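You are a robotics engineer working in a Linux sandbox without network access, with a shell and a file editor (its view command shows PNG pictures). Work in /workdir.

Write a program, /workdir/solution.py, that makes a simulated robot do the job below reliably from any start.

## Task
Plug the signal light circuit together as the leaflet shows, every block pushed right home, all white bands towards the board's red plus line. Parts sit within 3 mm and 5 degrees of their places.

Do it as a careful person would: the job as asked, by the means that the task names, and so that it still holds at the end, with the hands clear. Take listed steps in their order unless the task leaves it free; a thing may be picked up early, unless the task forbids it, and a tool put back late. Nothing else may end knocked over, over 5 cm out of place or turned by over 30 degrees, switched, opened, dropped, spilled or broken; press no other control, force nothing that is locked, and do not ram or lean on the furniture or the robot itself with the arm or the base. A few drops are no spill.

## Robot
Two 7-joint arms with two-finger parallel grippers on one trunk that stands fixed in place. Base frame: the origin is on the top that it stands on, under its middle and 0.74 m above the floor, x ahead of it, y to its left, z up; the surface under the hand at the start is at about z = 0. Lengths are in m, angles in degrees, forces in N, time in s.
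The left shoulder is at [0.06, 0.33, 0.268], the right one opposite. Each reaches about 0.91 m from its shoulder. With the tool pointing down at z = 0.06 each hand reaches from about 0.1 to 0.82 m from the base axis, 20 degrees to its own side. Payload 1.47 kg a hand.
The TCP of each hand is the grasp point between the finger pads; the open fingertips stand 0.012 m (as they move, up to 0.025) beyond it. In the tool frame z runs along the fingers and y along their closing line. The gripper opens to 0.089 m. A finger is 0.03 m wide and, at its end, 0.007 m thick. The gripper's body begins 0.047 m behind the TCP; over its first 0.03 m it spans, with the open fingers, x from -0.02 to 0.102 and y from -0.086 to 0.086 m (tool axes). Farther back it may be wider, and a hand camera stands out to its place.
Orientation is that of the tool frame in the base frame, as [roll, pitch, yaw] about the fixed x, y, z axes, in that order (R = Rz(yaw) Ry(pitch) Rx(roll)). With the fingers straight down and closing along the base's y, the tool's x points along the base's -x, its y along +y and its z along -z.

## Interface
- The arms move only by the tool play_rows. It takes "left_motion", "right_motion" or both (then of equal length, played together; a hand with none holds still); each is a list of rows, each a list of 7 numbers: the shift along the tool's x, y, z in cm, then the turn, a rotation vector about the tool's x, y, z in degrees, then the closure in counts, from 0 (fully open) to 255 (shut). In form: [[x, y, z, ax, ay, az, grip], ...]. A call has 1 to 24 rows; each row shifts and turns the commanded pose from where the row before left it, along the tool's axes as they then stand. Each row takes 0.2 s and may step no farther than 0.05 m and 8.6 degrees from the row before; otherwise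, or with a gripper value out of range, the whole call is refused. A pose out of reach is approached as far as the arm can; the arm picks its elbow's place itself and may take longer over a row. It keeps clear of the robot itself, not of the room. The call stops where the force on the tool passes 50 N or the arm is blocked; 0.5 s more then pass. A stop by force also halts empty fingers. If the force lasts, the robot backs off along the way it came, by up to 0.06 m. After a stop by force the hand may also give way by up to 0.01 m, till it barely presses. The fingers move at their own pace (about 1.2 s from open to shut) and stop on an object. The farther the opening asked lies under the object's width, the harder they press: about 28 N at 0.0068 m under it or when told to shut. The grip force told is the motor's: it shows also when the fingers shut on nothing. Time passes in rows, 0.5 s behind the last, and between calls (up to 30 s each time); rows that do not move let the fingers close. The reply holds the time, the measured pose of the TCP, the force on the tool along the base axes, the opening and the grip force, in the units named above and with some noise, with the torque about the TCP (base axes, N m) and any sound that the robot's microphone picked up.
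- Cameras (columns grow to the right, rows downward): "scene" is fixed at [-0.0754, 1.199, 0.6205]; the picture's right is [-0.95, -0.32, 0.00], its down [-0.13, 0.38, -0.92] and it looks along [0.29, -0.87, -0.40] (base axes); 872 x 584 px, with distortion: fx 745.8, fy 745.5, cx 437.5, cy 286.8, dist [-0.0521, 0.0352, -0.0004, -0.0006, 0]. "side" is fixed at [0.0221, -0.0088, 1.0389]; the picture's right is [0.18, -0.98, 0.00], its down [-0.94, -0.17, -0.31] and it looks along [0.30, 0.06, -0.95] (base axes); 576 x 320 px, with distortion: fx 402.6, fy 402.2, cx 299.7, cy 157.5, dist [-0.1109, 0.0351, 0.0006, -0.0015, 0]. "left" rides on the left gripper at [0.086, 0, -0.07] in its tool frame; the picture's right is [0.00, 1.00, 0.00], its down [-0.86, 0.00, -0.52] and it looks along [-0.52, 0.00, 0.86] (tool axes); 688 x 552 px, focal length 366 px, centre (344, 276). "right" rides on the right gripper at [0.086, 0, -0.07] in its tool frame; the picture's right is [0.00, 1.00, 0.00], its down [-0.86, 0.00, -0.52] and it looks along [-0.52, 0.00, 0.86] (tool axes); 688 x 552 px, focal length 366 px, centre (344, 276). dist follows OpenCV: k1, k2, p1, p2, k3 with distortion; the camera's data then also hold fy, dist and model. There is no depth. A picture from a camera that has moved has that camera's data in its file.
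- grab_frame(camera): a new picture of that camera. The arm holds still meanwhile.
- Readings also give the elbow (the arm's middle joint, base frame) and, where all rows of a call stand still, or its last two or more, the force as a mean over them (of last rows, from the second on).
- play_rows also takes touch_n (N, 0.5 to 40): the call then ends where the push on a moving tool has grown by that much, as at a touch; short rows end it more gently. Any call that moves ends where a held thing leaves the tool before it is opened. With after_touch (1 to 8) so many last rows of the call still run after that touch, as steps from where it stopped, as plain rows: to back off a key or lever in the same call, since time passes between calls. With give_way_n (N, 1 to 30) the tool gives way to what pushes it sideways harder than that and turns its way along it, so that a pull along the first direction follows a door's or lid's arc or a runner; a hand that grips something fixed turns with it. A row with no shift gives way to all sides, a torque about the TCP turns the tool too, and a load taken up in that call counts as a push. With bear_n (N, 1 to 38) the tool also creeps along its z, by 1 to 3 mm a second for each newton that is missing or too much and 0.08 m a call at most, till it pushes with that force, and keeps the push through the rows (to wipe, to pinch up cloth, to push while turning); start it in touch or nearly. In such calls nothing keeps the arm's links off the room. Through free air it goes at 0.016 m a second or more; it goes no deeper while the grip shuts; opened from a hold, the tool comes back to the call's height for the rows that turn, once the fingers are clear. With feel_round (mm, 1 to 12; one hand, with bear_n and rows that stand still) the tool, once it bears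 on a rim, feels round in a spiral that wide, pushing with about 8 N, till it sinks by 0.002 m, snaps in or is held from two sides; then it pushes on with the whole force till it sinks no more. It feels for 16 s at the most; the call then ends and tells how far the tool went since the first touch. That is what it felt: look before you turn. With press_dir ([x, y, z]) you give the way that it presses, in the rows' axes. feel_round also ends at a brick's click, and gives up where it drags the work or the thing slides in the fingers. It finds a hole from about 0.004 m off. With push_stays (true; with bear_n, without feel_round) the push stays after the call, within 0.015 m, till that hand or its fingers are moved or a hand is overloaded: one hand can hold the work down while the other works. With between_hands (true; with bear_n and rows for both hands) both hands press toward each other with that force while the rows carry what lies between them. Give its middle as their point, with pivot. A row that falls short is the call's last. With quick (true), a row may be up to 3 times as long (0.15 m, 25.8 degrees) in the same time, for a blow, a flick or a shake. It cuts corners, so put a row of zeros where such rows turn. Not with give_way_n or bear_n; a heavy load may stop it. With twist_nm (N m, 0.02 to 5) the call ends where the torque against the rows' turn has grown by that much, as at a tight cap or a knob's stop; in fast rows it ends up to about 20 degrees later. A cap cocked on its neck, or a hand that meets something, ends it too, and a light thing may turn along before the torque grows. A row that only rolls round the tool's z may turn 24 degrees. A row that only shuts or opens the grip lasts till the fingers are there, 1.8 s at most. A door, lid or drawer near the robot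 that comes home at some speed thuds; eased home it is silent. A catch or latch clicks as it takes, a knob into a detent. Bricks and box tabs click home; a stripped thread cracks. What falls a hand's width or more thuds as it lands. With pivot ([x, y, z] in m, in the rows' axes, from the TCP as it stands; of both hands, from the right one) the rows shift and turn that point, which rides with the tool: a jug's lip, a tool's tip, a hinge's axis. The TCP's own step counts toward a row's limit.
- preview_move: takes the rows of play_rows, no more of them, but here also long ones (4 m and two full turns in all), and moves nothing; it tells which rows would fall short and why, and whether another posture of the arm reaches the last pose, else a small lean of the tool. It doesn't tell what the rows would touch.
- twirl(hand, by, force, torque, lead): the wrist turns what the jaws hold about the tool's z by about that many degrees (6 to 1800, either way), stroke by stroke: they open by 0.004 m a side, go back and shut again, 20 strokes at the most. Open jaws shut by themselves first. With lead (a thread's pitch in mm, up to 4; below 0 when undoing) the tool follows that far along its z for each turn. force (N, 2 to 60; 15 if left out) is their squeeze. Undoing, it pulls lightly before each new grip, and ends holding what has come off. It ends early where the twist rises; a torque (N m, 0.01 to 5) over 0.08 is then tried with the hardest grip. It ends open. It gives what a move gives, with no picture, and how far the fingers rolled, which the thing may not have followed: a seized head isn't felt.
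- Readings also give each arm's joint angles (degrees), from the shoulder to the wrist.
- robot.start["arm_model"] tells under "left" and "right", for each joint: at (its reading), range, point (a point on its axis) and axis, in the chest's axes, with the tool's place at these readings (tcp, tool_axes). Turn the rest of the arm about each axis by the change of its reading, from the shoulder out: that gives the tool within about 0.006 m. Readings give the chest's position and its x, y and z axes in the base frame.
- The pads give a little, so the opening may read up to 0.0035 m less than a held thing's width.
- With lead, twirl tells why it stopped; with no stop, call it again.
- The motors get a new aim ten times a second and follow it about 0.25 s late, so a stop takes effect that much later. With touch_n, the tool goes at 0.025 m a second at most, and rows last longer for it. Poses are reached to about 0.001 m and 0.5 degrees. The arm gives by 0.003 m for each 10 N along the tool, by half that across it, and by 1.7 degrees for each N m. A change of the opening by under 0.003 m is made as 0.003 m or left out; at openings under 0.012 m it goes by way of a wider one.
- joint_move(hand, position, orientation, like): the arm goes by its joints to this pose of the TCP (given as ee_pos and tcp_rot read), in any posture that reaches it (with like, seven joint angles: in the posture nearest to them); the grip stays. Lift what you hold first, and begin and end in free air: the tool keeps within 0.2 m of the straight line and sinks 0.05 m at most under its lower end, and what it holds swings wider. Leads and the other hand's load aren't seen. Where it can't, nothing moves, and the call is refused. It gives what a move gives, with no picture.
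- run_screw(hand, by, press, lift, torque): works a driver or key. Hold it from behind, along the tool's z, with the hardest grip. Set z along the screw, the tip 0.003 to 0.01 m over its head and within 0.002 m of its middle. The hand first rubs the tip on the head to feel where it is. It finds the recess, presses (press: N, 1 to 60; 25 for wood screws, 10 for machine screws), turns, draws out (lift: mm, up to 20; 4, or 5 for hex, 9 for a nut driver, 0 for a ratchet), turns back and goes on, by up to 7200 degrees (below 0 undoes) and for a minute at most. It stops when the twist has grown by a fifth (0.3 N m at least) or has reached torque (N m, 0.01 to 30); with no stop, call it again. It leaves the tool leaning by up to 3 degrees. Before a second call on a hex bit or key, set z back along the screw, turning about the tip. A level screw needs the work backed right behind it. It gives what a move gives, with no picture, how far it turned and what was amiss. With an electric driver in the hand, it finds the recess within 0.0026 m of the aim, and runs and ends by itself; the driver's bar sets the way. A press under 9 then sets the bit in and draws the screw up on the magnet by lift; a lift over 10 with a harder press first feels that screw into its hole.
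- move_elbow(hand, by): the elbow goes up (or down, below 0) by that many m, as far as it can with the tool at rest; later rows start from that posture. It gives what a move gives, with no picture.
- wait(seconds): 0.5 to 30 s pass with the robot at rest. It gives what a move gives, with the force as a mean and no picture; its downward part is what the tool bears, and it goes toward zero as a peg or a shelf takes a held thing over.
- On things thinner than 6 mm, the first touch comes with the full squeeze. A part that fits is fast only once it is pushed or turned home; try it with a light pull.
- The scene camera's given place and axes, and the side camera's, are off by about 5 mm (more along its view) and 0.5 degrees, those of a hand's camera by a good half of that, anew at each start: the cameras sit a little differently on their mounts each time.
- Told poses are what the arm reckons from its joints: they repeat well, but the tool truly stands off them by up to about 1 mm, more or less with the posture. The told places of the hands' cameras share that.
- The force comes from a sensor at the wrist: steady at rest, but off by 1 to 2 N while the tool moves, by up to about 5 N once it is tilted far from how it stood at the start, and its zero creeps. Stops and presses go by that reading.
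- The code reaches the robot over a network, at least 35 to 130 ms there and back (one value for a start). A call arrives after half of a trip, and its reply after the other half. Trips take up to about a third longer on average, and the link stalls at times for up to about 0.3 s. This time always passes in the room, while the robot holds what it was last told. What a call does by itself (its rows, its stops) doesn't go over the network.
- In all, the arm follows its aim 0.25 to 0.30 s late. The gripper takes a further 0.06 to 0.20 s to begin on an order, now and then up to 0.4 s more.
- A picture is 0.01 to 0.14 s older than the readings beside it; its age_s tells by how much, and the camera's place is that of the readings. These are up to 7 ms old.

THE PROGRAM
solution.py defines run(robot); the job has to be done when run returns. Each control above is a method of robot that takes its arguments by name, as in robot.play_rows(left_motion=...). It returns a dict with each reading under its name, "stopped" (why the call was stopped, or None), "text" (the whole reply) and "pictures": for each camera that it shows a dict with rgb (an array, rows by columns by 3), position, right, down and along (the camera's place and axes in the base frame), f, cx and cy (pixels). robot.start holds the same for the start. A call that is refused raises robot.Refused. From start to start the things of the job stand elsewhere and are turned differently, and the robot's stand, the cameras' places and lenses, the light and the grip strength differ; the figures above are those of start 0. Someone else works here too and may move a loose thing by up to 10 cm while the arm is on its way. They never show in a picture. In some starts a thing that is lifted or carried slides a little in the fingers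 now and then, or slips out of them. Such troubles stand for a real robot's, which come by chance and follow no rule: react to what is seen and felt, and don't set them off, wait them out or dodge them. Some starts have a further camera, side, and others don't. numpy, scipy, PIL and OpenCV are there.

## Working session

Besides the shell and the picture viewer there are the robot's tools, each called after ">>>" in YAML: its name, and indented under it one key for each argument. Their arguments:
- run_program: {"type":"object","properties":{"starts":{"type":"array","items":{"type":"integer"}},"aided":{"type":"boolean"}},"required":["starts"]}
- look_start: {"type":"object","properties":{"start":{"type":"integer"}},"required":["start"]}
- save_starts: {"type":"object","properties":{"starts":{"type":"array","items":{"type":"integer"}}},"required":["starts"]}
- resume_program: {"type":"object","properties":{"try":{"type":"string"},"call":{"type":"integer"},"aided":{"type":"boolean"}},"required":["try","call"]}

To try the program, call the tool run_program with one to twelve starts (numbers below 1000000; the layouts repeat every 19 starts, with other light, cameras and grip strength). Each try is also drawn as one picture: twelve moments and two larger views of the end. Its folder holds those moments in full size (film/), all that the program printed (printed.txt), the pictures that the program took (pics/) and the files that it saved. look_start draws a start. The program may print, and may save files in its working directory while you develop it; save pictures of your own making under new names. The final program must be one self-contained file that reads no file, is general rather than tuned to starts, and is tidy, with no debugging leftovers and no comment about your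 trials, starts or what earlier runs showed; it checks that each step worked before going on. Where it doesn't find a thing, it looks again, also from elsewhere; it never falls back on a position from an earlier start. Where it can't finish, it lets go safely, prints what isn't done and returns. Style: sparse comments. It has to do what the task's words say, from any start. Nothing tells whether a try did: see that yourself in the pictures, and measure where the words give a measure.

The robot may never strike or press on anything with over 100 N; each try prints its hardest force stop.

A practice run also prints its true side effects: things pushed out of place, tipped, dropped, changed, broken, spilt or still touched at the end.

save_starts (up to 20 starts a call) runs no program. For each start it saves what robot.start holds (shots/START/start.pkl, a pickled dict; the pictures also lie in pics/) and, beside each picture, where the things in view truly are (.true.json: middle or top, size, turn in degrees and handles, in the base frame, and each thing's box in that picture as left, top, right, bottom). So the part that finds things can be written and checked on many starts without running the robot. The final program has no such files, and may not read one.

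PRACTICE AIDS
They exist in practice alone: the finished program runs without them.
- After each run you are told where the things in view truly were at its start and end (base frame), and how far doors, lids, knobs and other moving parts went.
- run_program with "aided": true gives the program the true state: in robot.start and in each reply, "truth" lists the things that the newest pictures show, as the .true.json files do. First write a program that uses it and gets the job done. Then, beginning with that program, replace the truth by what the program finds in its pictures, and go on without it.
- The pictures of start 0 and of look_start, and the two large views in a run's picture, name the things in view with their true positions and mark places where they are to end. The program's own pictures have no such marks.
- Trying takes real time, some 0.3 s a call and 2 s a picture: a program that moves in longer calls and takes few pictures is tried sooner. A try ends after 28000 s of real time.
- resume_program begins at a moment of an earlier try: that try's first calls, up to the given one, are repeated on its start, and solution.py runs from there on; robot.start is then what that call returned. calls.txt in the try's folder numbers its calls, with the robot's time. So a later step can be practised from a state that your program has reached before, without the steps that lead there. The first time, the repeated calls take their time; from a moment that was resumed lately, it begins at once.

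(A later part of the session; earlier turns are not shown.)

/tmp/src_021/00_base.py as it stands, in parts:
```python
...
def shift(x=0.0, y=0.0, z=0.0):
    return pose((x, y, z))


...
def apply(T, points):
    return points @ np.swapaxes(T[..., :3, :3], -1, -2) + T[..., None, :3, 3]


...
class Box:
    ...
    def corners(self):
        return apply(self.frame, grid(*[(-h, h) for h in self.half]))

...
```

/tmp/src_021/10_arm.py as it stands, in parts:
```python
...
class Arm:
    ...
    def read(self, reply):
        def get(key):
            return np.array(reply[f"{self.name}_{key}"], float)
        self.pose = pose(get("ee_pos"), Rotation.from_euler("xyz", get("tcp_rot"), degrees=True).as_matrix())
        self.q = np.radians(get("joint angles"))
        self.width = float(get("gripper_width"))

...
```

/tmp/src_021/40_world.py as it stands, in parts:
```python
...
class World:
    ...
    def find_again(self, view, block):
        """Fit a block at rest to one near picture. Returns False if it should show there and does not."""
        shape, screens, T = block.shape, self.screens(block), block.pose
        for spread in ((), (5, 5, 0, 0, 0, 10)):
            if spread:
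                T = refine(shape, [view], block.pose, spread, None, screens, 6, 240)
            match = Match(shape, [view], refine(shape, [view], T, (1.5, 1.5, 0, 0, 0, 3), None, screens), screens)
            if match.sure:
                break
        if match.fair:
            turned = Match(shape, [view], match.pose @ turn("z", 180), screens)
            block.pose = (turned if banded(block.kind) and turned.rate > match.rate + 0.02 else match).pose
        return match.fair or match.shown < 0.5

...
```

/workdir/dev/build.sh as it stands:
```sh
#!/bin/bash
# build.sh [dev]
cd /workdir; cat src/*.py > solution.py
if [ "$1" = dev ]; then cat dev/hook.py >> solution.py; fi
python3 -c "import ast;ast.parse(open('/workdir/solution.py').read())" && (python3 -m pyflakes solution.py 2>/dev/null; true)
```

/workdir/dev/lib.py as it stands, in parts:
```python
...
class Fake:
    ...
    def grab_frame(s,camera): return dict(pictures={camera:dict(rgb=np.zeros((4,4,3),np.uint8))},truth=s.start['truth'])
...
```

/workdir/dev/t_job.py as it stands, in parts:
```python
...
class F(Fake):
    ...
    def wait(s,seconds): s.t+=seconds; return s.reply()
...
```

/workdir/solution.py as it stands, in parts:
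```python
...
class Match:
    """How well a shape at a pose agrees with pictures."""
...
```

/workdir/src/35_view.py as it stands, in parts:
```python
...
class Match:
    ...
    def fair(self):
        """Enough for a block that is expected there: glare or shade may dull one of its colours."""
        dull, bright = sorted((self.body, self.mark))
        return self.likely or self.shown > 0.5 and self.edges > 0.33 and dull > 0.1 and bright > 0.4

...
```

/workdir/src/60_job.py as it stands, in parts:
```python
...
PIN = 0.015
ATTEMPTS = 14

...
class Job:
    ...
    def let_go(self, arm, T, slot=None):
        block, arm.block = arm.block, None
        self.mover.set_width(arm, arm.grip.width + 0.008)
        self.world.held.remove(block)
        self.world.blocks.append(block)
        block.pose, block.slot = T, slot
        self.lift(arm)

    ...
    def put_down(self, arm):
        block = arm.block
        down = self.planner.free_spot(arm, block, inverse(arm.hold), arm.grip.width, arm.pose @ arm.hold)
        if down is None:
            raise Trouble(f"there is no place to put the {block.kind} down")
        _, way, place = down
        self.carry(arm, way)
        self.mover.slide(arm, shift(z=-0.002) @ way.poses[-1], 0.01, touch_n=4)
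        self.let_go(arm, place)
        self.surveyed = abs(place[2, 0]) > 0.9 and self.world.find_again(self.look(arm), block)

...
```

View /tmp/m.png

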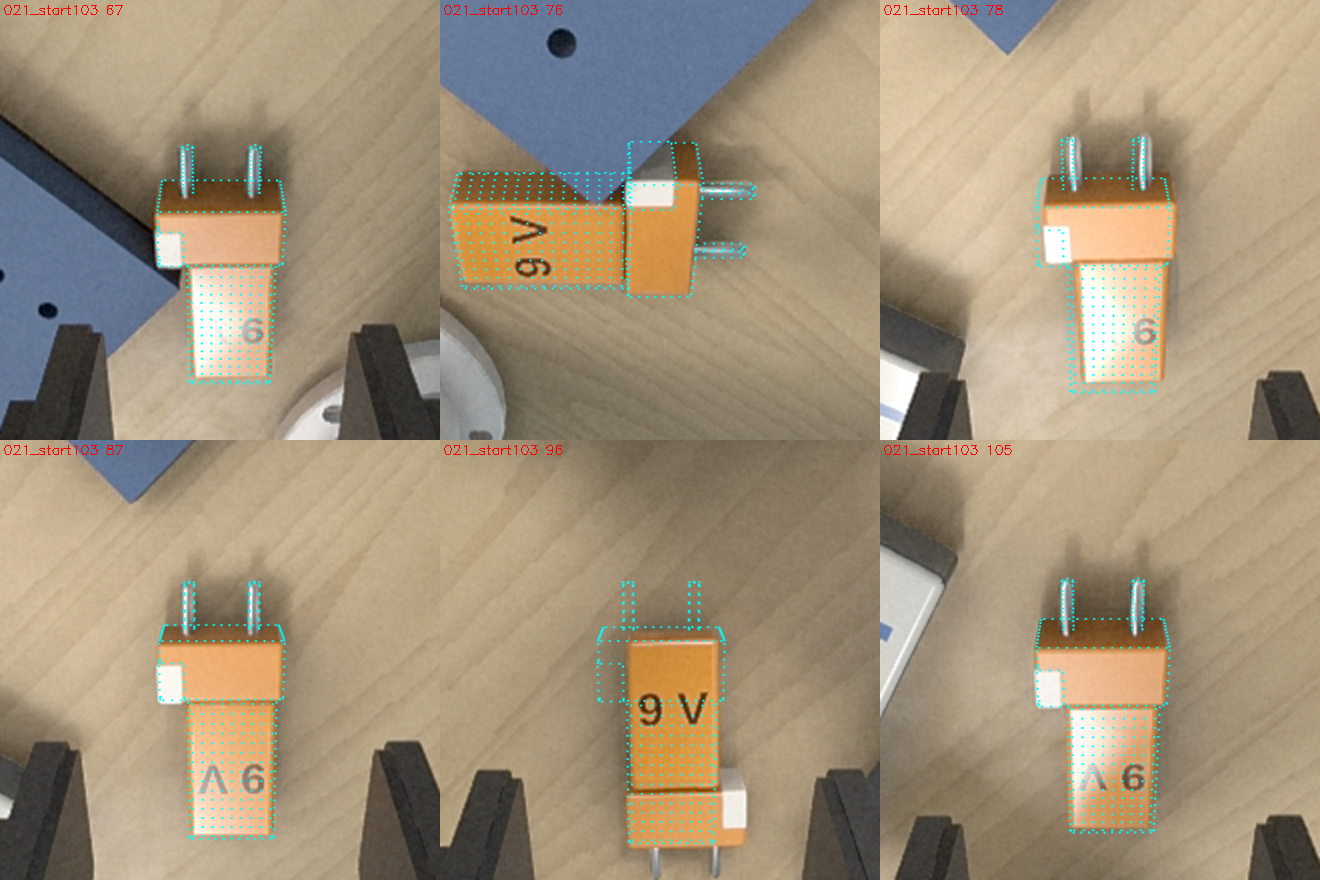

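```bash
cd /workdir && python3 - <<'E'
def sub(f,a,b):
    s=open(f).read(); assert s.count(a)==1,(f,a,s.count(a)); open(f,'w').write(s.replace(a,b))
sub('src/35_view.py','self.edges > 0.33 and dull > 0.1 and bright > 0.4','bright > 0.4 and self.edges > (0.33 if dull > 0.1 else 0.4)')
sub('src/60_job.py','''        self.let_go(arm, place)
''','''        self.let_go(arm, shift(z=-apply(place, block.shape.bounds.corners())[:, 2].min()) @ place)
''')
sub('src/60_job.py','ATTEMPTS = 14','ATTEMPTS = 20')
E
export OMP_NUM_THREADS=1; python3 dev/t_again.py new; (python3 dev/t_again.py 0 > /tmp/a0.txt & python3 dev/t_again.py 1 > /tmp/a1.txt; wait); grep -v FALSE /tmp/a0.txt /tmp/a1.txt | cut -c1-200; grep -c FALSE /tmp/a0.txt /tmp/a1.txt
```

```text
431
/tmp/a0.txt:018_start7 42 drag resistor was True now True moved 3.9 0 [-0.1  0.8 -0.5] e0.49 b0.95 m0.54
/tmp/a0.txt:018_start8 77 put_down battery was True now True moved 1.1 2 [-1.1  2.8  2.7] e0.46 b0.92 m0.84
/tmp/a0.txt:019_start1 22 hover green button was True now True moved 0.7 1 [ 0.3 -1.8 -0.5] e0.58 b0.81 m0.65
/tmp/a0.txt:019_start5 30 drag red light was True now True moved 4.4 4 [ 0.1 -0.3 -0.5] e0.57 b0.91 m0.91
/tmp/a0.txt:019_start6 20 hover green button was True now True moved 1.9 1 [-2.1  0.  -0. ] e0.56 b0.82 m0.91
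/tmp/a0.txt:020_start14 60 drag battery was True now True moved 3.8 0 [-0.1  0.3  0.5] e0.53 b0.91 m0.91
/tmp/a0.txt:020_start16 20 hover green button was True now True moved 1.4 0 [-1.7 -1.  -0. ] e0.41 b0.87 m0.94
/tmp/a0.txt:020_start16 48 hover resistor was False now True moved 0.9 0 [ 0.1 -0.2 -0.5] e0.54 b0.95 m0.22
/tmp/a0.txt:020_start17 24 drag red light was True now True moved 4.1 1 [-0.2  0.1 -0.5] e0.58 b0.94 m0.94
/tmp/a0.txt:020_start18 40 drag resistor was True now True moved 3.8 0 [ 0.8  0.4 -0.5] e0.63 b0.99 m0.51
/tmp/a0.txt:021_start103 67 hover battery was False now True moved 0.9 1 [0. 0. 0.] e0.52 b0.48 m0.15
/tmp/a0.txt:021_start104 57 drag yellow button was True now True moved 3.6 3 [0. 0. 0.] e0.57 b0.89 m0.83
/tmp/a0.txt:rms [0.56, 0.53, 0.44] 137 false 13
/tmp/a1.txt:018_start4 37 hover green button was False now True moved 0.7 0 [-0.  -0.2 -0.5] e0.58 b0.36 m0.78
/tmp/a1.txt:018_start7 59 hover battery was False now True moved 0.9 0 [ 0.9  0.4 -0.5] e0.60 b0.32 m0.94
/tmp/a1.txt:018_start8 46 drag resistor was True now True moved 3.4 1 [-0.   1.4 -0.5] e0.56 b0.99 m0.49
/tmp/a1.txt:019_start6 23 hover red light was True now True moved 1.6 1 [-2.   0.8 -0.5] e0.63 b0.86 m0.86
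/tmp/a1.txt:020_start18 49 drag yellow button was True now True moved 4.5 1 [ 0.3  0.8 -0.5] e0.58 b0.80 m0.84
/tmp/a1.txt:021_start102 40 drag resistor was True now True moved 4.9 0 [0. 0. 0.] e0.52 b0.96 m0.58
/tmp/a1.txt:021_start103 78 hover battery was False now True moved 2.5 1 [0. 0. 0.] e0.47 b0.50 m0.18
/tmp/a1.txt:021_start103 96 hover battery was False now False moved 0.0 0 [0. 0. 0.] e0.15 b0.69 m0.99
/tmp/a1.txt:021_start104 28 drag red light was True now True moved 3.5 1 [0. 0. 0.] e0.57 b0.91 m0.91
/tmp/a1.txt:rms [0.54, 0.54, 0.49] 137 false 19
/tmp/a0.txt:13
/tmp/a1.txt:19
```

```bash
cd /workdir && grep FALSE /tmp/a0.txt /tmp/a1.txt | cut -c1-200 | sed 's/np.float64//g' | awk '{print $2,$3,$4,$5,$6,$7}' | head -40; dev/build.sh; tail -5 solution.py; awk 'length>120' solution.py | wc -l
```

```text
018_start3 14 green light ((0.04031128874149277), 0.0)
018_start4 48 green button ((1.9788441244212793e-05), 0.11565827980802455)
018_start7 17 resistor ((7.993093306893085e-06), 0.02137487072179397) 
019_start1 14 green light ((0.00010267541558549737), 0.5216891170021605)
019_start1 36 resistor ((0.0012437494503507334), 0.9517015222615918) 
019_start1 56 yellow button ((0.04031128874149277), 0.0)
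019_start10 14 green light ((0.007762768938664263), 0.11085373048208372)
019_start10 26 resistor ((5.538018067409516e-05), 0.4904334807021053) 
019_start10 32 yellow light ((0.0460977222864644), 0.0)
019_start10 46 yellow button ((0.04031128874149278), 0.0)
019_start10 52 fuse ((0.004263820993084382), 1.4219760555623993) 
019_start11 14 green light ((0.04609772228646442), 0.0)
019_start11 52 yellow button ((0.04031128874149272), 0.0)
018_start3 17 resistor ((0.001297932248618192), 1.7939429358272474) 
018_start4 27 green light ((8.29739163929527e-05), 1.1637005829721532)
018_start4 55 red light ((0.0025151288261992715), 6.632730536022824)
018_start4 99 yellow button ((0.00959168167489023), 2.7793602575659997)
018_start7 30 red light ((0.04609772228646446), 0.0)
018_start7 35 red button ((0.040311288741492785), 0.0)
018_start7 59 battery ((0.01442207743701466), 179.81915248005413) 
018_start8 14 green light ((0.0011272997666320166), 2.127803923945577)
018_start8 36 resistor ((0.001775534027370335), 1.6067153865872663) 
018_start8 42 yellow light ((0.046097722286464436), 0.0)
019_start1 17 resistor ((0.04609772228646446), 0.0) 
019_start1 29 red light ((5.2925458431144995e-06), 0.1156837711037352)
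019_start10 17 resistor ((0.05889733398407534), 0.0619167575140673) 
019_start10 49 link ((0.0060247932730912645), 1.2078616120084928) 
019_start10 57 battery ((3.5977435306495465e-05), 0.040353185755836476) 
019_start11 17 resistor ((0.04609772228646444), 0.0) 
019_start11 23 red light ((9.724089748608463e-06), 0.08801368553688725)
019_start11 55 link ((6.650972643009739e-05), 0.11434517380305521) 
019_start11 61 battery ((0.046097722286464436), 0.0) 
        print(f"Not done: {', '.join(self.left_to_do())}." if self.left_to_do() else "The circuit is complete.")


def run(robot):
    Job(robot).run()
0
```

```bash
cd /workdir && cat runs/0{18,19,20,21}_start*/log.txt | grep " again " | awk '{s=$NF; sub("s","",s); if (s+0<0.8) print}' | cut -c1-150
```

```text
 194  299.4  again 39 resistor True [ 0.  -0.1 -0.4  0.4  0.  -0. ] e0.57 b0.87 m0.57 s0.79
```

```bash
cd /workdir && python3 - <<'E'
def sub(f,a,b):
    s=open(f).read(); assert s.count(a)==1,(f,a,s.count(a)); open(f,'w').write(s.replace(a,b))
sub('src/40_world.py','return match.fair or match.shown < 0.5','return match.fair or Match(shape, [view], block.pose, screens).shown < 0.5')
E
dev/build.sh; grep -c HOOK solution.py; export OMP_NUM_THREADS=1; timeout 500 python3 dev/t_job.py 3 2>&1 | tail -5
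```

```text
0
The circuit is complete.
3 sim 413 real 12 calls 230 joint 74
```

>>> run_program:
  starts: [110,111,112,113,114,115,116,117,118,119]
  aided: false

```text
start 110: the program ran to its end; ended at 469 s after 307 calls; force stops 0; side effects: none; picture: runs/022_start110/film.png
truly, at the start (base frame, m): plug-in board middle [0.304, 0.076, 0.014], turned -14.0 degrees; battery block middle [0.265, -0.19, 0.047], turned -93.0 degrees; fuse block middle [0.335, 0.347, 0.029], turned -90.0 degrees; link block middle [0.323, -0.193, 0.029], turned -93.0 degrees; green button block middle [0.277, 0.347, 0.029], turned -90.0 degrees; resistor block middle [0.393, 0.283, 0.029], turned -90.0 degrees; green light block middle [0.44, -0.098, 0.011], turned -82.0 degrees; red button block middle [0.381, -0.196, 0.029], turned -93.0 degrees; resistor block middle [0.269, -0.126, 0.029], turned -93.0 degrees; red light block middle [0.191, 0.284, 0.011], turned 151.0 degrees; yellow button block middle [0.327, -0.129, 0.029], turned -93.0 degrees; resistor block middle [0.335, 0.283, 0.029], turned -90.0 degrees; yellow light block middle [0.393, 0.347, 0.033], turned 90.0 degrees; signal circuit leaflet middle [0.583, 0.009, 0.133], turned -93.0 degrees; blue block rack middle [0.325, -0.161, 0.011], turned -93.0 degrees; black block rack middle [0.335, 0.315, 0.011], turned -90.0 degrees
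truly, at the end (base frame, m): plug-in board middle [0.304, 0.076, 0.014], turned -14.0 degrees; battery block middle [0.198, 0.048, 0.053], turned -14.0 degrees; fuse block middle [0.211, 0.099, 0.035], turned 166.0 degrees; link block middle [0.223, 0.15, 0.035], turned -14.0 degrees; green button block middle [0.266, 0.032, 0.035], turned 166.0 degrees; resistor block middle [0.279, 0.082, 0.035], turned 166.0 degrees; green light block middle [0.291, 0.133, 0.039], turned -14.0 degrees; red button block middle [0.326, 0.017, 0.035], turned -14.0 degrees; resistor block middle [0.397, 0.053, 0.035], turned -14.0 degrees; red light block middle [0.35, 0.118, 0.039], turned -14.0 degrees; yellow button block middle [0.385, 0.003, 0.035], turned -14.0 degrees; resistor block middle [0.338, 0.068, 0.035], turned 166.0 degrees; yellow light block middle [0.41, 0.103, 0.039], turned -14.0 degrees; signal circuit leaflet middle [0.583, 0.009, 0.133], turned -93.0 degrees; blue block rack middle [0.325, -0.161, 0.011], turned -93.0 degrees; black block rack middle [0.335, 0.315, 0.011], turned -90.0 degrees
The circuit is complete.

start 111: the program ran to its end; ended at 516 s after 326 calls; force stops 0; side effects: none; picture: runs/022_start111/film.png
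truly, at the start (base frame, m): plug-in board middle [0.329, 0.0, 0.014], turned 179.0 degrees; battery block middle [0.183, -0.265, 0.01], turned -120.0 degrees; fuse block middle [0.335, 0.284, 0.029], turned -88.0 degrees; link block middle [0.335, -0.257, 0.029], turned -90.0 degrees; green button block middle [0.277, 0.282, 0.029], turned -88.0 degrees; resistor block middle [0.395, 0.222, 0.029], turned -88.0 degrees; green light block middle [0.393, -0.193, 0.033], turned -90.0 degrees; red button block middle [0.393, -0.257, 0.029], turned -90.0 degrees; resistor block middle [0.153, -0.174, 0.011], turned -166.0 degrees; red light block middle [0.185, 0.206, 0.011], turned -78.0 degrees; yellow button block middle [0.335, -0.193, 0.029], turned -90.0 degrees; resistor block middle [0.337, 0.22, 0.029], turned -88.0 degrees; yellow light block middle [0.393, 0.286, 0.033], turned 92.0 degrees; black block rack middle [0.336, 0.252, 0.011], turned -88.0 degrees; signal circuit leaflet middle [0.6, 0.05, 0.133], turned -91.0 degrees; blue block rack middle [0.335, -0.225, 0.011], turned -90.0 degrees
truly, at the end (base frame, m): plug-in board middle [0.328, 0.001, 0.014], turned 179.0 degrees; battery block middle [0.425, 0.052, 0.053], turned 179.0 degrees; fuse block middle [0.424, -0.001, 0.036], turned 179.0 degrees; link block middle [0.424, -0.053, 0.035], turned -1.0 degrees; green button block middle [0.355, 0.053, 0.035], turned 179.0 degrees; resistor block middle [0.354, 0.0, 0.035], turned 179.0 degrees; green light block middle [0.354, -0.051, 0.039], turned 179.0 degrees; red button block middle [0.294, 0.053, 0.035], turned -1.0 degrees; resistor block middle [0.232, 0.003, 0.035], turned 179.0 degrees; red light block middle [0.293, -0.051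, 0.039], turned 179.0 degrees; yellow button block middle [0.233, 0.054, 0.035], turned -1.0 degrees; resistor block middle [0.293, 0.001, 0.035], turned 179.0 degrees; yellow light block middle [0.232, -0.05, 0.039], turned 179.0 degrees; blue block rack middle [0.335, -0.225, 0.011], turned -90.0 degrees; signal circuit leaflet middle [0.6, 0.05, 0.133], turned -91.0 degrees; black block rack middle [0.336, 0.252, 0.011], turned -88.0 degrees
The circuit is complete.

start 112: the program ran to its end; ended at 606 s after 392 calls; force stops 0; side effects: none; picture: runs/022_start112/film.png
truly, at the start (base frame, m): plug-in board middle [0.335, 0.07, 0.014], turned -90.0 degrees; battery block middle [0.157, -0.181, 0.01], turned 61.0 degrees; fuse block middle [0.31, 0.416, 0.011], turned -151.0 degrees; link block middle [0.295, -0.275, 0.011], turned -34.0 degrees; green button block middle [0.277, 0.347, 0.029], turned -90.0 degrees; resistor block middle [0.393, 0.283, 0.029], turned -90.0 degrees; green light block middle [0.406, -0.129, 0.033], turned -87.0 degrees; red button block middle [0.409, -0.193, 0.029], turned -87.0 degrees; resistor block middle [0.216, -0.105, 0.011], turned -53.0 degrees; red light block middle [0.2, 0.294, 0.011], turned 4.0 degrees; yellow button block middle [0.348, -0.132, 0.029], turned -87.0 degrees; resistor block middle [0.335, 0.283, 0.029], turned -90.0 degrees; yellow light block middle [0.46, 0.338, 0.011], turned -114.0 degrees; signal circuit leaflet middle [0.582, 0.026, 0.133], turned -94.0 degrees; blue block rack middle [0.349, -0.164, 0.011], turned -87.0 degrees; black block rack middle [0.335, 0.315, 0.011], turned -90.0 degrees
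truly, at the end (base frame, m): plug-in board middle [0.335, 0.07, 0.014], turned -90.0 degrees; battery block middle [0.283, 0.166, 0.053], turned -90.0 degrees; fuse block middle [0.335, 0.166, 0.035], turned 90.0 degrees; link block middle [0.387, 0.166, 0.035], turned 90.0 degrees; green button block middle [0.283, 0.096, 0.035], turned -90.0 degrees; resistor block middle [0.335, 0.096, 0.035], turned -90.0 degrees; green light block middle [0.387, 0.096, 0.039], turned -90.0 degrees; red button block middle [0.283, 0.035, 0.035], turned -90.0 degrees; resistor block middle [0.335, -0.026, 0.035], turned -90.0 degrees; red light block middle [0.387, 0.035, 0.039], turned -90.0 degrees; yellow button block middle [0.283, -0.026, 0.035], turned -90.0 degrees; resistor block middle [0.335, 0.035, 0.035], turned -90.0 degrees; yellow light block middle [0.387, -0.026, 0.039], turned -90.0 degrees; signal circuit leaflet middle [0.582, 0.026, 0.133], turned -94.0 degrees; blue block rack middle [0.349, -0.164, 0.011], turned -87.0 degrees; black block rack middle [0.335, 0.315, 0.011], turned -90.0 degrees
The circuit is complete.

start 113: the program ran to its end; ended at 605 s after 379 calls; force stops 0; side effects: none; picture: runs/022_start113/film.png
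truly, at the start (base frame, m): plug-in board middle [0.235, 0.07, 0.014], turned -90.0 degrees; battery block middle [0.177, -0.207, 0.047], turned -90.0 degrees; fuse block middle [0.21, 0.417, 0.011], turned -7.0 degrees; link block middle [0.235, -0.207, 0.029], turned -90.0 degrees; green button block middle [0.176, 0.344, 0.029], turned -93.0 degrees; resistor block middle [0.289, 0.274, 0.029], turned -93.0 degrees; green light block middle [0.293, -0.143, 0.033], turned -90.0 degrees; red button block middle [0.361, -0.208, 0.011], turned 154.0 degrees; resistor block middle [0.112, -0.203, 0.011], turned -96.0 degrees; red light block middle [0.173, 0.28, 0.033], turned 87.0 degrees; yellow button block middle [0.198, -0.087, 0.011], turned -21.0 degrees; resistor block middle [0.231, 0.277, 0.029], turned -93.0 degrees; yellow light block middle [0.292, 0.338, 0.033], turned 87.0 degrees; signal circuit leaflet middle [0.503, 0.12, 0.133], turned -93.0 degrees; black block rack middle [0.232, 0.309, 0.011], turned -93.0 degrees; blue block rack middle [0.235, -0.175, 0.011], turned -90.0 degrees
truly, at the end (base frame, m): plug-in board middle [0.235, 0.07, 0.014], turned -90.0 degrees; battery block middle [0.183, 0.166, 0.053], turned -90.0 degrees; fuse block middle [0.235, 0.166, 0.035], turned 90.0 degrees; link block middle [0.287, 0.166, 0.035], turned -90.0 degrees; green button block middle [0.183, 0.096, 0.035], turned -90.0 degrees; resistor block middle [0.235, 0.096, 0.035], turned -90.0 degrees; green light block middle [0.287, 0.096, 0.039], turned -90.0 degrees; red button block middle [0.183, 0.035, 0.035], turned -90.0 degrees; resistor block middle [0.235, -0.026, 0.035], turned 90.0 degrees; red light block middle [0.287, 0.035,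 0.039], turned -90.0 degrees; yellow button block middle [0.183, -0.026, 0.035], turned 90.0 degrees; resistor block middle [0.235, 0.035, 0.035], turned -90.0 degrees; yellow light block middle [0.287, -0.026, 0.039], turned -90.0 degrees; blue block rack middle [0.235, -0.175, 0.011], turned -90.0 degrees; signal circuit leaflet middle [0.503, 0.12, 0.133], turned -93.0 degrees; black block rack middle [0.232, 0.309, 0.011], turned -93.0 degrees
The circuit is complete.

start 114: the program ran to its end; ended at 565 s after 364 calls; force stops 0; side effects: none; picture: runs/022_start114/film.png
truly, at the start (base frame, m): plug-in board middle [0.365, 0.12, 0.014], turned -94.0 degrees; battery block middle [0.261, -0.17, 0.047], turned -89.0 degrees; fuse block middle [0.335, 0.397, 0.029], turned -90.0 degrees; link block middle [0.358, -0.22, 0.011], turned 110.0 degrees; green button block middle [0.277, 0.397, 0.029], turned -90.0 degrees; resistor block middle [0.393, 0.333, 0.029], turned -90.0 degrees; green light block middle [0.376, -0.104, 0.033], turned -89.0 degrees; red button block middle [0.45, -0.186, 0.011], turned -55.0 degrees; resistor block middle [0.23, -0.041, 0.011], turned -129.0 degrees; red light block middle [0.212, 0.338, 0.011], turned -117.0 degrees; yellow button block middle [0.318, -0.105, 0.029], turned -89.0 degrees; resistor block middle [0.335, 0.333, 0.029], turned -90.0 degrees; yellow light block middle [0.483, 0.402, 0.011], turned -27.0 degrees; black block rack middle [0.335, 0.365, 0.011], turned -90.0 degrees; blue block rack middle [0.318, -0.137, 0.011], turned -89.0 degrees; signal circuit leaflet middle [0.598, 0.066, 0.133], turned -92.0 degrees
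truly, at the end (base frame, m): plug-in board middle [0.364, 0.121, 0.014], turned -93.0 degrees; battery block middle [0.318, 0.22, 0.053], turned -93.0 degrees; fuse block middle [0.369, 0.217, 0.035], turned -93.0 degrees; link block middle [0.422, 0.214, 0.036], turned -93.0 degrees; green button block middle [0.314, 0.15, 0.035], turned -93.0 degrees; resistor block middle [0.366, 0.147, 0.035], turned -93.0 degrees; green light block middle [0.417, 0.144, 0.039], turned -93.0 degrees; red button block middle [0.31, 0.089, 0.035], turned -93.0 degrees; resistor block middle [0.359, 0.025, 0.035], turned -93.0 degrees; red light block middle [0.414, 0.083, 0.039], turned -93.0 degrees; yellow button block middle [0.307, 0.028, 0.035], turned -93.0 degrees; resistor block middle [0.362, 0.086, 0.035], turned -93.0 degrees; yellow light block middle [0.41, 0.022, 0.039], turned -93.0 degrees; signal circuit leaflet middle [0.598, 0.066, 0.133], turned -92.0 degrees; blue block rack middle [0.318, -0.137, 0.011], turned -89.0 degrees; black block rack middle [0.335, 0.365, 0.011], turned -90.0 degrees
The circuit is complete.

start 115: the program ran to its end; ended at 672 s after 405 calls; force stops 0; side effects: none; picture: runs/022_start115/film.png
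truly, at the start (base frame, m): plug-in board middle [0.245, -0.006, 0.014], turned 9.0 degrees; battery block middle [0.162, -0.252, 0.01], turned -76.0 degrees; fuse block middle [0.22, 0.374, 0.011], turned 179.0 degrees; link block middle [0.305, -0.251, 0.029], turned -82.0 degrees; green button block middle [0.172, 0.252, 0.011], turned 60.0 degrees; resistor block middle [0.343, 0.233, 0.029], turned -90.0 degrees; green light block middle [0.354, -0.18, 0.033], turned -82.0 degrees; red button block middle [0.363, -0.243, 0.029], turned -82.0 degrees; resistor block middle [0.15, -0.186, 0.011], turned -125.0 degrees; red light block middle [0.174, 0.165, 0.011], turned -116.0 degrees; yellow button block middle [0.297, -0.188, 0.029], turned -82.0 degrees; resistor block middle [0.285, 0.233, 0.029], turned -90.0 degrees; yellow light block middle [0.425, 0.272, 0.011], turned 144.0 degrees; blue block rack middle [0.301, -0.22, 0.011], turned -82.0 degrees; signal circuit leaflet middle [0.542, 0.118, 0.133], turned -92.0 degrees; black block rack middle [0.285, 0.265, 0.011], turned -90.0 degrees
truly, at the end (base frame, m): plug-in board middle [0.245, -0.006, 0.014], turned 9.0 degrees; battery block middle [0.158, -0.073, 0.053], turned 9.0 degrees; fuse block middle [0.15, -0.021, 0.035], turned -171.0 degrees; link block middle [0.142, 0.03, 0.035], turned 9.0 degrees; green button block middle [0.228, -0.062, 0.036], turned -171.0 degrees; resistor block middle [0.279, 0.0, 0.035], turned -171.0 degrees; green light block middle [0.211, 0.042, 0.039], turned 9.0 degrees; red button block middle [0.288, -0.051, 0.035], turned 9.0 degrees; resistor block middle [0.339, 0.01, 0.035], turned -171.0 degrees; red light block middle [0.271, 0.051, 0.039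], turned 9.0 degrees; yellow button block middle [0.348, -0.041, 0.036], turned 9.0 degrees; resistor block middle [0.219, -0.01, 0.035], turned -171.0 degrees; yellow light block middle [0.331, 0.061, 0.039], turned 9.0 degrees; signal circuit leaflet middle [0.542, 0.118, 0.133], turned -92.0 degrees; blue block rack middle [0.301, -0.22, 0.011], turned -82.0 degrees; black block rack middle [0.285, 0.265, 0.011], turned -90.0 degrees
The circuit is complete.

start 116: the program ran to its end; ended at 550 s after 332 calls; force stops 0; side effects: none; picture: runs/022_start116/film.png
truly, at the start (base frame, m): plug-in board middle [0.299, 0.006, 0.014], turned 89.0 degrees; battery block middle [0.227, -0.257, 0.047], turned -90.0 degrees; fuse block middle [0.275, 0.35, 0.011], turned 12.0 degrees; link block middle [0.285, -0.257, 0.029], turned -90.0 degrees; green button block middle [0.227, 0.297, 0.029], turned -90.0 degrees; resistor block middle [0.343, 0.233, 0.029], turned -90.0 degrees; green light block middle [0.343, -0.193, 0.033], turned -90.0 degrees; red button block middle [0.343, -0.257, 0.029], turned -90.0 degrees; resistor block middle [0.153, -0.137, 0.011], turned 116.0 degrees; red light block middle [0.227, 0.233, 0.033], turned 90.0 degrees; yellow button block middle [0.285, -0.193, 0.029], turned -90.0 degrees; resistor block middle [0.285, 0.233, 0.029], turned -90.0 degrees; yellow light block middle [0.403, 0.306, 0.011], turned 36.0 degrees; signal circuit leaflet middle [0.547, -0.039, 0.133], turned -86.0 degrees; blue block rack middle [0.285, -0.225, 0.011], turned -90.0 degrees; black block rack middle [0.285, 0.265, 0.011], turned -90.0 degrees
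truly, at the end (base frame, m): plug-in board middle [0.299, 0.006, 0.014], turned 89.0 degrees; battery block middle [0.349, -0.091, 0.053], turned 89.0 degrees; fuse block middle [0.298, -0.09, 0.035], turned 89.0 degrees; link block middle [0.245, -0.089, 0.035], turned -91.0 degrees; green button block middle [0.351, -0.021, 0.035], turned -91.0 degrees; resistor block middle [0.3, 0.041, 0.035], turned -91.0 degrees; green light block middle [0.247, -0.019, 0.039], turned 89.0 degrees; red button block middle [0.352, 0.04, 0.035], turned -91.0 degrees; resistor block middle [0.301, 0.102, 0.035], turned 89.0 degrees; red light block middle [0.248, 0.042, 0.039], turned 89.0 degrees; yellow button block middle [0.353, 0.101, 0.035], turned -91.0 degrees; resistor block middle [0.299, -0.02, 0.035], turned -91.0 degrees; yellow light block middle [0.249, 0.103, 0.039], turned 89.0 degrees; signal circuit leaflet middle [0.547, -0.039, 0.133], turned -86.0 degrees; blue block rack middle [0.285, -0.225, 0.011], turned -90.0 degrees; black block rack middle [0.285, 0.265, 0.011], turned -90.0 degrees
The circuit is complete.

start 117: the program ran to its end; ended at 603 s after 365 calls; force stops 0; side effects: none; picture: runs/022_start117/film.png
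truly, at the start (base frame, m): plug-in board middle [0.335, -0.03, 0.014], turned -90.0 degrees; battery block middle [0.228, -0.282, 0.01], turned 94.0 degrees; fuse block middle [0.351, 0.248, 0.029], turned -95.0 degrees; link block middle [0.34, -0.293, 0.029], turned -89.0 degrees; green button block middle [0.165, 0.267, 0.011], turned 39.0 degrees; resistor block middle [0.404, 0.179, 0.029], turned -95.0 degrees; green light block middle [0.396, -0.228, 0.033], turned -89.0 degrees; red button block middle [0.398, -0.292, 0.029], turned -89.0 degrees; resistor block middle [0.147, -0.221, 0.011], turned 94.0 degrees; red light block middle [0.22, 0.171, 0.011], turned 105.0 degrees; yellow button block middle [0.338, -0.229, 0.029], turned -89.0 degrees; resistor block middle [0.346, 0.184, 0.029], turned -95.0 degrees; yellow light block middle [0.409, 0.243, 0.033], turned 85.0 degrees; signal circuit leaflet middle [0.598, -0.046, 0.133], turned -90.0 degrees; blue block rack middle [0.339, -0.261, 0.011], turned -89.0 degrees; black block rack middle [0.349, 0.216, 0.011], turned -95.0 degrees
truly, at the end (base frame, m): plug-in board middle [0.335, -0.03, 0.014], turned -90.0 degrees; battery block middle [0.283, 0.066, 0.053], turned -90.0 degrees; fuse block middle [0.335, 0.066, 0.035], turned -90.0 degrees; link block middle [0.387, 0.066, 0.035], turned -90.0 degrees; green button block middle [0.283, -0.004, 0.035], turned -90.0 degrees; resistor block middle [0.335, -0.065, 0.035], turned -90.0 degrees; green light block middle [0.387, -0.004, 0.039], turned -90.0 degrees; red button block middle [0.283, -0.065, 0.035], turned -90.0 degrees; resistor block middle [0.335, -0.126, 0.035], turned 90.0 degrees; red light block middle [0.387,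 -0.065, 0.039], turned -90.0 degrees; yellow button block middle [0.283, -0.126, 0.035], turned -90.0 degrees; resistor block middle [0.335, -0.004, 0.035], turned -90.0 degrees; yellow light block middle [0.387, -0.126, 0.039], turned -90.0 degrees; black block rack middle [0.349, 0.216, 0.011], turned -95.0 degrees; signal circuit leaflet middle [0.598, -0.046, 0.133], turned -90.0 degrees; blue block rack middle [0.339, -0.261, 0.011], turned -89.0 degrees
The circuit is complete.

start 118: the program ran to its end; ended at 715 s after 449 calls; force stops 0; side effects: none; picture: runs/022_start118/film.png
truly, at the start (base frame, m): plug-in board middle [0.335, 0.02, 0.014], turned -90.0 degrees; battery block middle [0.187, -0.28, 0.01], turned 59.0 degrees; fuse block middle [0.297, 0.383, 0.011], turned 8.0 degrees; link block middle [0.335, -0.257, 0.029], turned -90.0 degrees; green button block middle [0.158, 0.317, 0.011], turned -110.0 degrees; resistor block middle [0.393, 0.233, 0.029], turned -90.0 degrees; green light block middle [0.465, -0.206, 0.011], turned -167.0 degrees; red button block middle [0.361, -0.313, 0.011], turned -167.0 degrees; resistor block middle [0.152, -0.156, 0.011], turned 162.0 degrees; red light block middle [0.222, 0.256, 0.011], turned 101.0 degrees; yellow button block middle [0.335, -0.193, 0.029], turned -90.0 degrees; resistor block middle [0.335, 0.233, 0.029], turned -90.0 degrees; yellow light block middle [0.393, 0.297, 0.033], turned 90.0 degrees; blue block rack middle [0.335, -0.225, 0.011], turned -90.0 degrees; black block rack middle [0.335, 0.265, 0.011], turned -90.0 degrees; signal circuit leaflet middle [0.583, 0.057, 0.133], turned -86.0 degrees
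truly, at the end (base frame, m): plug-in board middle [0.335, 0.02, 0.014], turned -90.0 degrees; battery block middle [0.283, 0.116, 0.053], turned -90.0 degrees; fuse block middle [0.335, 0.116, 0.035], turned 90.0 degrees; link block middle [0.387, 0.116, 0.036], turned -90.0 degrees; green button block middle [0.283, 0.046, 0.035], turned -90.0 degrees; resistor block middle [0.335, 0.046, 0.035], turned -90.0 degrees; green light block middle [0.387, 0.046, 0.039], turned -90.0 degrees; red button block middle [0.283, -0.015, 0.035], turned -90.0 degrees; resistor block middle [0.335, -0.076, 0.035], turned 90.0 degrees; red light block middle [0.387, -0.015, 0.039], turned -90.0 degrees; yellow button block middle [0.283, -0.076, 0.035], turned -90.0 degrees; resistor block middle [0.335, -0.015, 0.035], turned -90.0 degrees; yellow light block middle [0.387, -0.076, 0.039], turned -90.0 degrees; signal circuit leaflet middle [0.583, 0.057, 0.133], turned -86.0 degrees; blue block rack middle [0.335, -0.225, 0.011], turned -90.0 degrees; black block rack middle [0.335, 0.265, 0.011], turned -90.0 degrees
The circuit is complete.

start 119: the program ran to its end; ended at 739 s after 491 calls; force stops 0; side effects: none; picture: runs/022_start119/film.png
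truly, at the start (base frame, m): plug-in board middle [0.325, 0.123, 0.014], turned -4.0 degrees; battery block middle [0.227, -0.234, 0.01], turned 93.0 degrees; fuse block middle [0.335, 0.347, 0.029], turned -90.0 degrees; link block middle [0.376, -0.266, 0.011], turned -159.0 degrees; green button block middle [0.277, 0.347, 0.029], turned -90.0 degrees; resistor block middle [0.393, 0.283, 0.029], turned -90.0 degrees; green light block middle [0.449, -0.188, 0.011], turned -141.0 degrees; red button block middle [0.393, -0.207, 0.029], turned -90.0 degrees; resistor block middle [0.212, -0.137, 0.011], turned -81.0 degrees; red light block middle [0.196, 0.289, 0.011], turned -101.0 degrees; yellow button block middle [0.335, -0.143, 0.029], turned -90.0 degrees; resistor block middle [0.335, 0.283, 0.029], turned -90.0 degrees; yellow light block middle [0.393, 0.347, 0.033], turned 90.0 degrees; signal circuit leaflet middle [0.609, 0.027, 0.133], turned -92.0 degrees; black block rack middle [0.335, 0.315, 0.011], turned -90.0 degrees; blue block rack middle [0.335, -0.175, 0.011], turned -90.0 degrees
truly, at the end (base frame, m): plug-in board middle [0.324, 0.123, 0.014], turned -4.0 degrees; battery block middle [0.225, 0.078, 0.053], turned -4.0 degrees; fuse block middle [0.229, 0.129, 0.035], turned 176.0 degrees; link block middle [0.232, 0.182, 0.036], turned -4.0 degrees; green button block middle [0.295, 0.073, 0.035], turned 176.0 degrees; resistor block middle [0.299, 0.125, 0.035], turned 176.0 degrees; green light block middle [0.302, 0.176, 0.039], turned -4.0 degrees; red button block middle [0.356, 0.069, 0.035], turned -4.0 degrees; resistor block middle [0.42, 0.116, 0.035], turned 176.0 degrees; red light block middle [0.363, 0.173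, 0.039], turned -4.0 degrees; yellow button block middle [0.417, 0.064, 0.035], turned -4.0 degrees; resistor block middle [0.359, 0.12, 0.035], turned 176.0 degrees; yellow light block middle [0.424, 0.168, 0.039], turned -4.0 degrees; blue block rack middle [0.335, -0.175, 0.011], turned -90.0 degrees; black block rack middle [0.335, 0.315, 0.011], turned -90.0 degrees; signal circuit leaflet middle [0.609, 0.027, 0.133], turned -92.0 degrees
Starting afresh: the left arm was stopped on its way.
Starting afresh: the left arm found no way.
Starting afresh: the left arm found no way.
Starting afresh: the left arm found no way.
The circuit is complete.
```

```bash
cd /workdir && ls runs/022_start119 runs/022_start119/film; head -5 runs/022_start119/calls.txt | cut -c1-300; grep -n -i "stop\|refus\|block" runs/022_start119/calls.txt | cut -c1-260 | head -40
```

```text
runs/022_start119:
calls.txt
film
film.png
pics
printed.txt
solution.py

runs/022_start119/film:
00_0s.png
01_23s.png
02_60s.png
03_91s.png
04_132s.png
05_168s.png
06_237s.png
07_308s.png
08_426s.png
09_529s.png
10_688s.png
11_739s.png
1 1.0 s play_rows
2 2.6 s play_rows
3 4.0 s joint_move
4 5.6 s joint_move
5 6.8 s wait
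```

View /workdir/runs/022_start119/film.png

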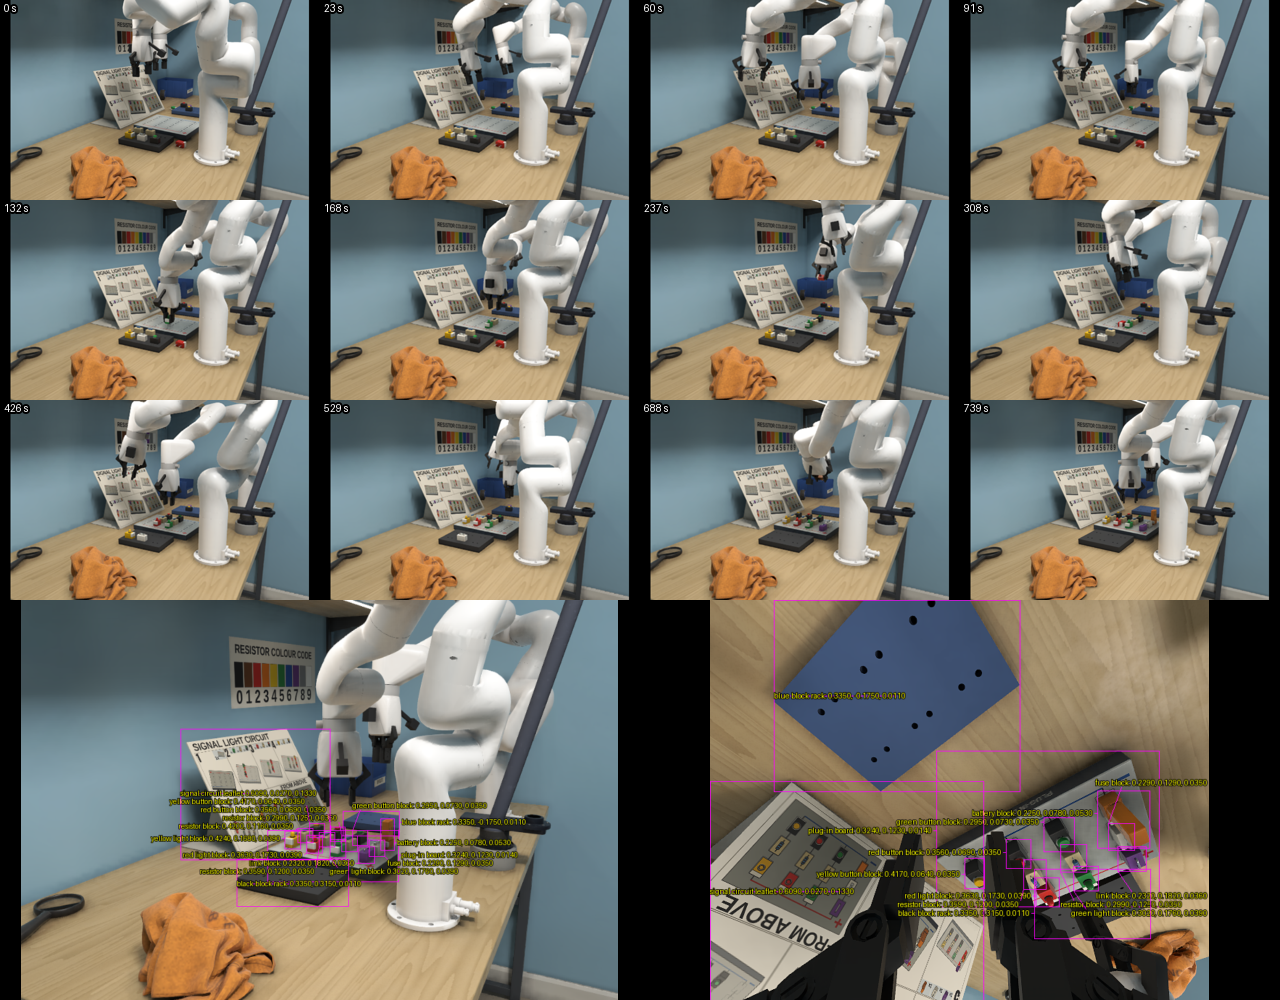

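```bash
cd /workdir && cp solution.py /tmp/final_022.py && dev/build.sh dev && grep -l "stopped on its way" runs/*/printed.txt; grep -h "  joint" runs/0{18,19,20,21}_start*/log.txt | grep -i "stop\|block\|force" | cut -c1-400 | head; awk '{print $3,$4}' runs/022_start119/calls.txt | sort | uniq -c
```

```text
runs/015_start3/printed.txt
runs/018_start4/printed.txt
runs/022_start119/printed.txt
  78  125.7   joint right [0.387 0.046 0.142] [ 49  11   0 119  -1  50  50] off 31.0 0.0 stopped (right hand): the held thing left the tool; the commanded pose is now the measured one
     94 s grab_frame
     98 s joint_move
    177 s play_rows
     98 s wait
```

>>> run_program:
  starts: [119]
  aided: false

```text
start 119: the program ran to its end; ended at 638 s after 405 calls; force stops 0; side effects: none; picture: runs/023_start119/film.png
truly, at the start (base frame, m): plug-in board middle [0.325, 0.123, 0.014], turned -4.0 degrees; battery block middle [0.227, -0.234, 0.01], turned 93.0 degrees; fuse block middle [0.335, 0.347, 0.029], turned -90.0 degrees; link block middle [0.376, -0.266, 0.011], turned -159.0 degrees; green button block middle [0.277, 0.347, 0.029], turned -90.0 degrees; resistor block middle [0.393, 0.283, 0.029], turned -90.0 degrees; green light block middle [0.449, -0.188, 0.011], turned -141.0 degrees; red button block middle [0.393, -0.207, 0.029], turned -90.0 degrees; resistor block middle [0.212, -0.137, 0.011], turned -81.0 degrees; red light block middle [0.196, 0.289, 0.011], turned -101.0 degrees; yellow button block middle [0.335, -0.143, 0.029], turned -90.0 degrees; resistor block middle [0.335, 0.283, 0.029], turned -90.0 degrees; yellow light block middle [0.393, 0.347, 0.033], turned 90.0 degrees; signal circuit leaflet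 middle [0.609, 0.027, 0.133], turned -92.0 degrees; black block rack middle [0.335, 0.315, 0.011], turned -90.0 degrees; blue block rack middle [0.335, -0.175, 0.011], turned -90.0 degrees
truly, at the end (base frame, m): plug-in board middle [0.325, 0.123, 0.014], turned -4.0 degrees; battery block middle [0.225, 0.079, 0.053], turned -4.0 degrees; fuse block middle [0.229, 0.13, 0.035], turned 176.0 degrees; link block middle [0.233, 0.182, 0.036], turned -4.0 degrees; green button block middle [0.295, 0.073, 0.035], turned 176.0 degrees; resistor block middle [0.299, 0.125, 0.035], turned 176.0 degrees; green light block middle [0.303, 0.177, 0.039], turned -4.0 degrees; red button block middle [0.356, 0.069, 0.035], turned -4.0 degrees; resistor block middle [0.421, 0.116, 0.035], turned 176.0 degrees; red light block middle [0.364, 0.173, 0.039], turned -4.0 degrees; yellow button block middle [0.417, 0.064, 0.035], turned -4.0 degrees; resistor block middle [0.36, 0.121, 0.035], turned 176.0 degrees; yellow light block middle [0.424, 0.168, 0.039], turned -4.0 degrees; black block rack middle [0.335, 0.315, 0.011], turned -90.0 degrees; signal circuit leaflet middle [0.609, 0.027, 0.133], turned -92.0 degrees; blue block rack middle [0.335, -0.175, 0.011], turned -90.0 degrees
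The circuit is complete.
```

```bash
cd /workdir && python3 - <<'E'
L=[l.split() for l in open('runs/022_start119/calls.txt')]
for i,l in enumerate(L[:-2]):
    if l[3]=='wait' and L[i+1][3]!='grab_frame':
        print('---'); [print(' '.join(x)) for x in L[max(0,i-7):i+5]]
E
ls runs/022_start119/pics | head -20; ls runs/022_start119/pics | wc -l
```

```text
---
158 248.3 s play_rows
159 251.7 s play_rows
160 252.8 s wait
161 253.0 s grab_frame
162 254.1 s wait
163 254.2 s grab_frame
164 257.6 s joint_move
165 258.7 s wait
166 260.7 s play_rows
167 262.1 s joint_move
168 267.9 s joint_move
169 268.9 s wait
---
364 578.3 s wait
365 578.4 s grab_frame
366 581.8 s play_rows
367 583.6 s play_rows
368 585.0 s play_rows
369 587.4 s play_rows
370 588.9 s play_rows
371 590.7 s wait
372 591.7 s play_rows
373 593.5 s wait
374 594.5 s play_rows
375 596.3 s wait
---
366 581.8 s play_rows
367 583.6 s play_rows
368 585.0 s play_rows
369 587.4 s play_rows
370 588.9 s play_rows
371 590.7 s wait
372 591.7 s play_rows
373 593.5 s wait
374 594.5 s play_rows
375 596.3 s wait
376 597.3 s play_rows
377 602.2 s joint_move
---
368 585.0 s play_rows
369 587.4 s play_rows
370 588.9 s play_rows
371 590.7 s wait
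372 591.7 s play_rows
373 593.5 s wait
374 594.5 s play_rows
375 596.3 s wait
376 597.3 s play_rows
377 602.2 s joint_move
378 603.5 s joint_move
379 605.2 s joint_move
000_left.json
000_left.png
000_right.json
000_right.png
000_scene.json
000_scene.png
000_side.json
000_side.png
007_left.json
007_left.png
010_left.json
010_left.png
014_left.json
014_left.png
017_left.json
017_left.png
021_right.json
021_right.png
024_right.json
024_right.png
196
```

```bash
cd /workdir && cat > solution.py <<'E'
def run(robot):
    print(robot.start["text"])
    print(robot.start.get("stopped"))
    print(robot.wait(seconds=0.5)["text"])
    robot.grab_frame(camera="scene")
    robot.grab_frame(camera="left")
E
```

```text
(no output)
```

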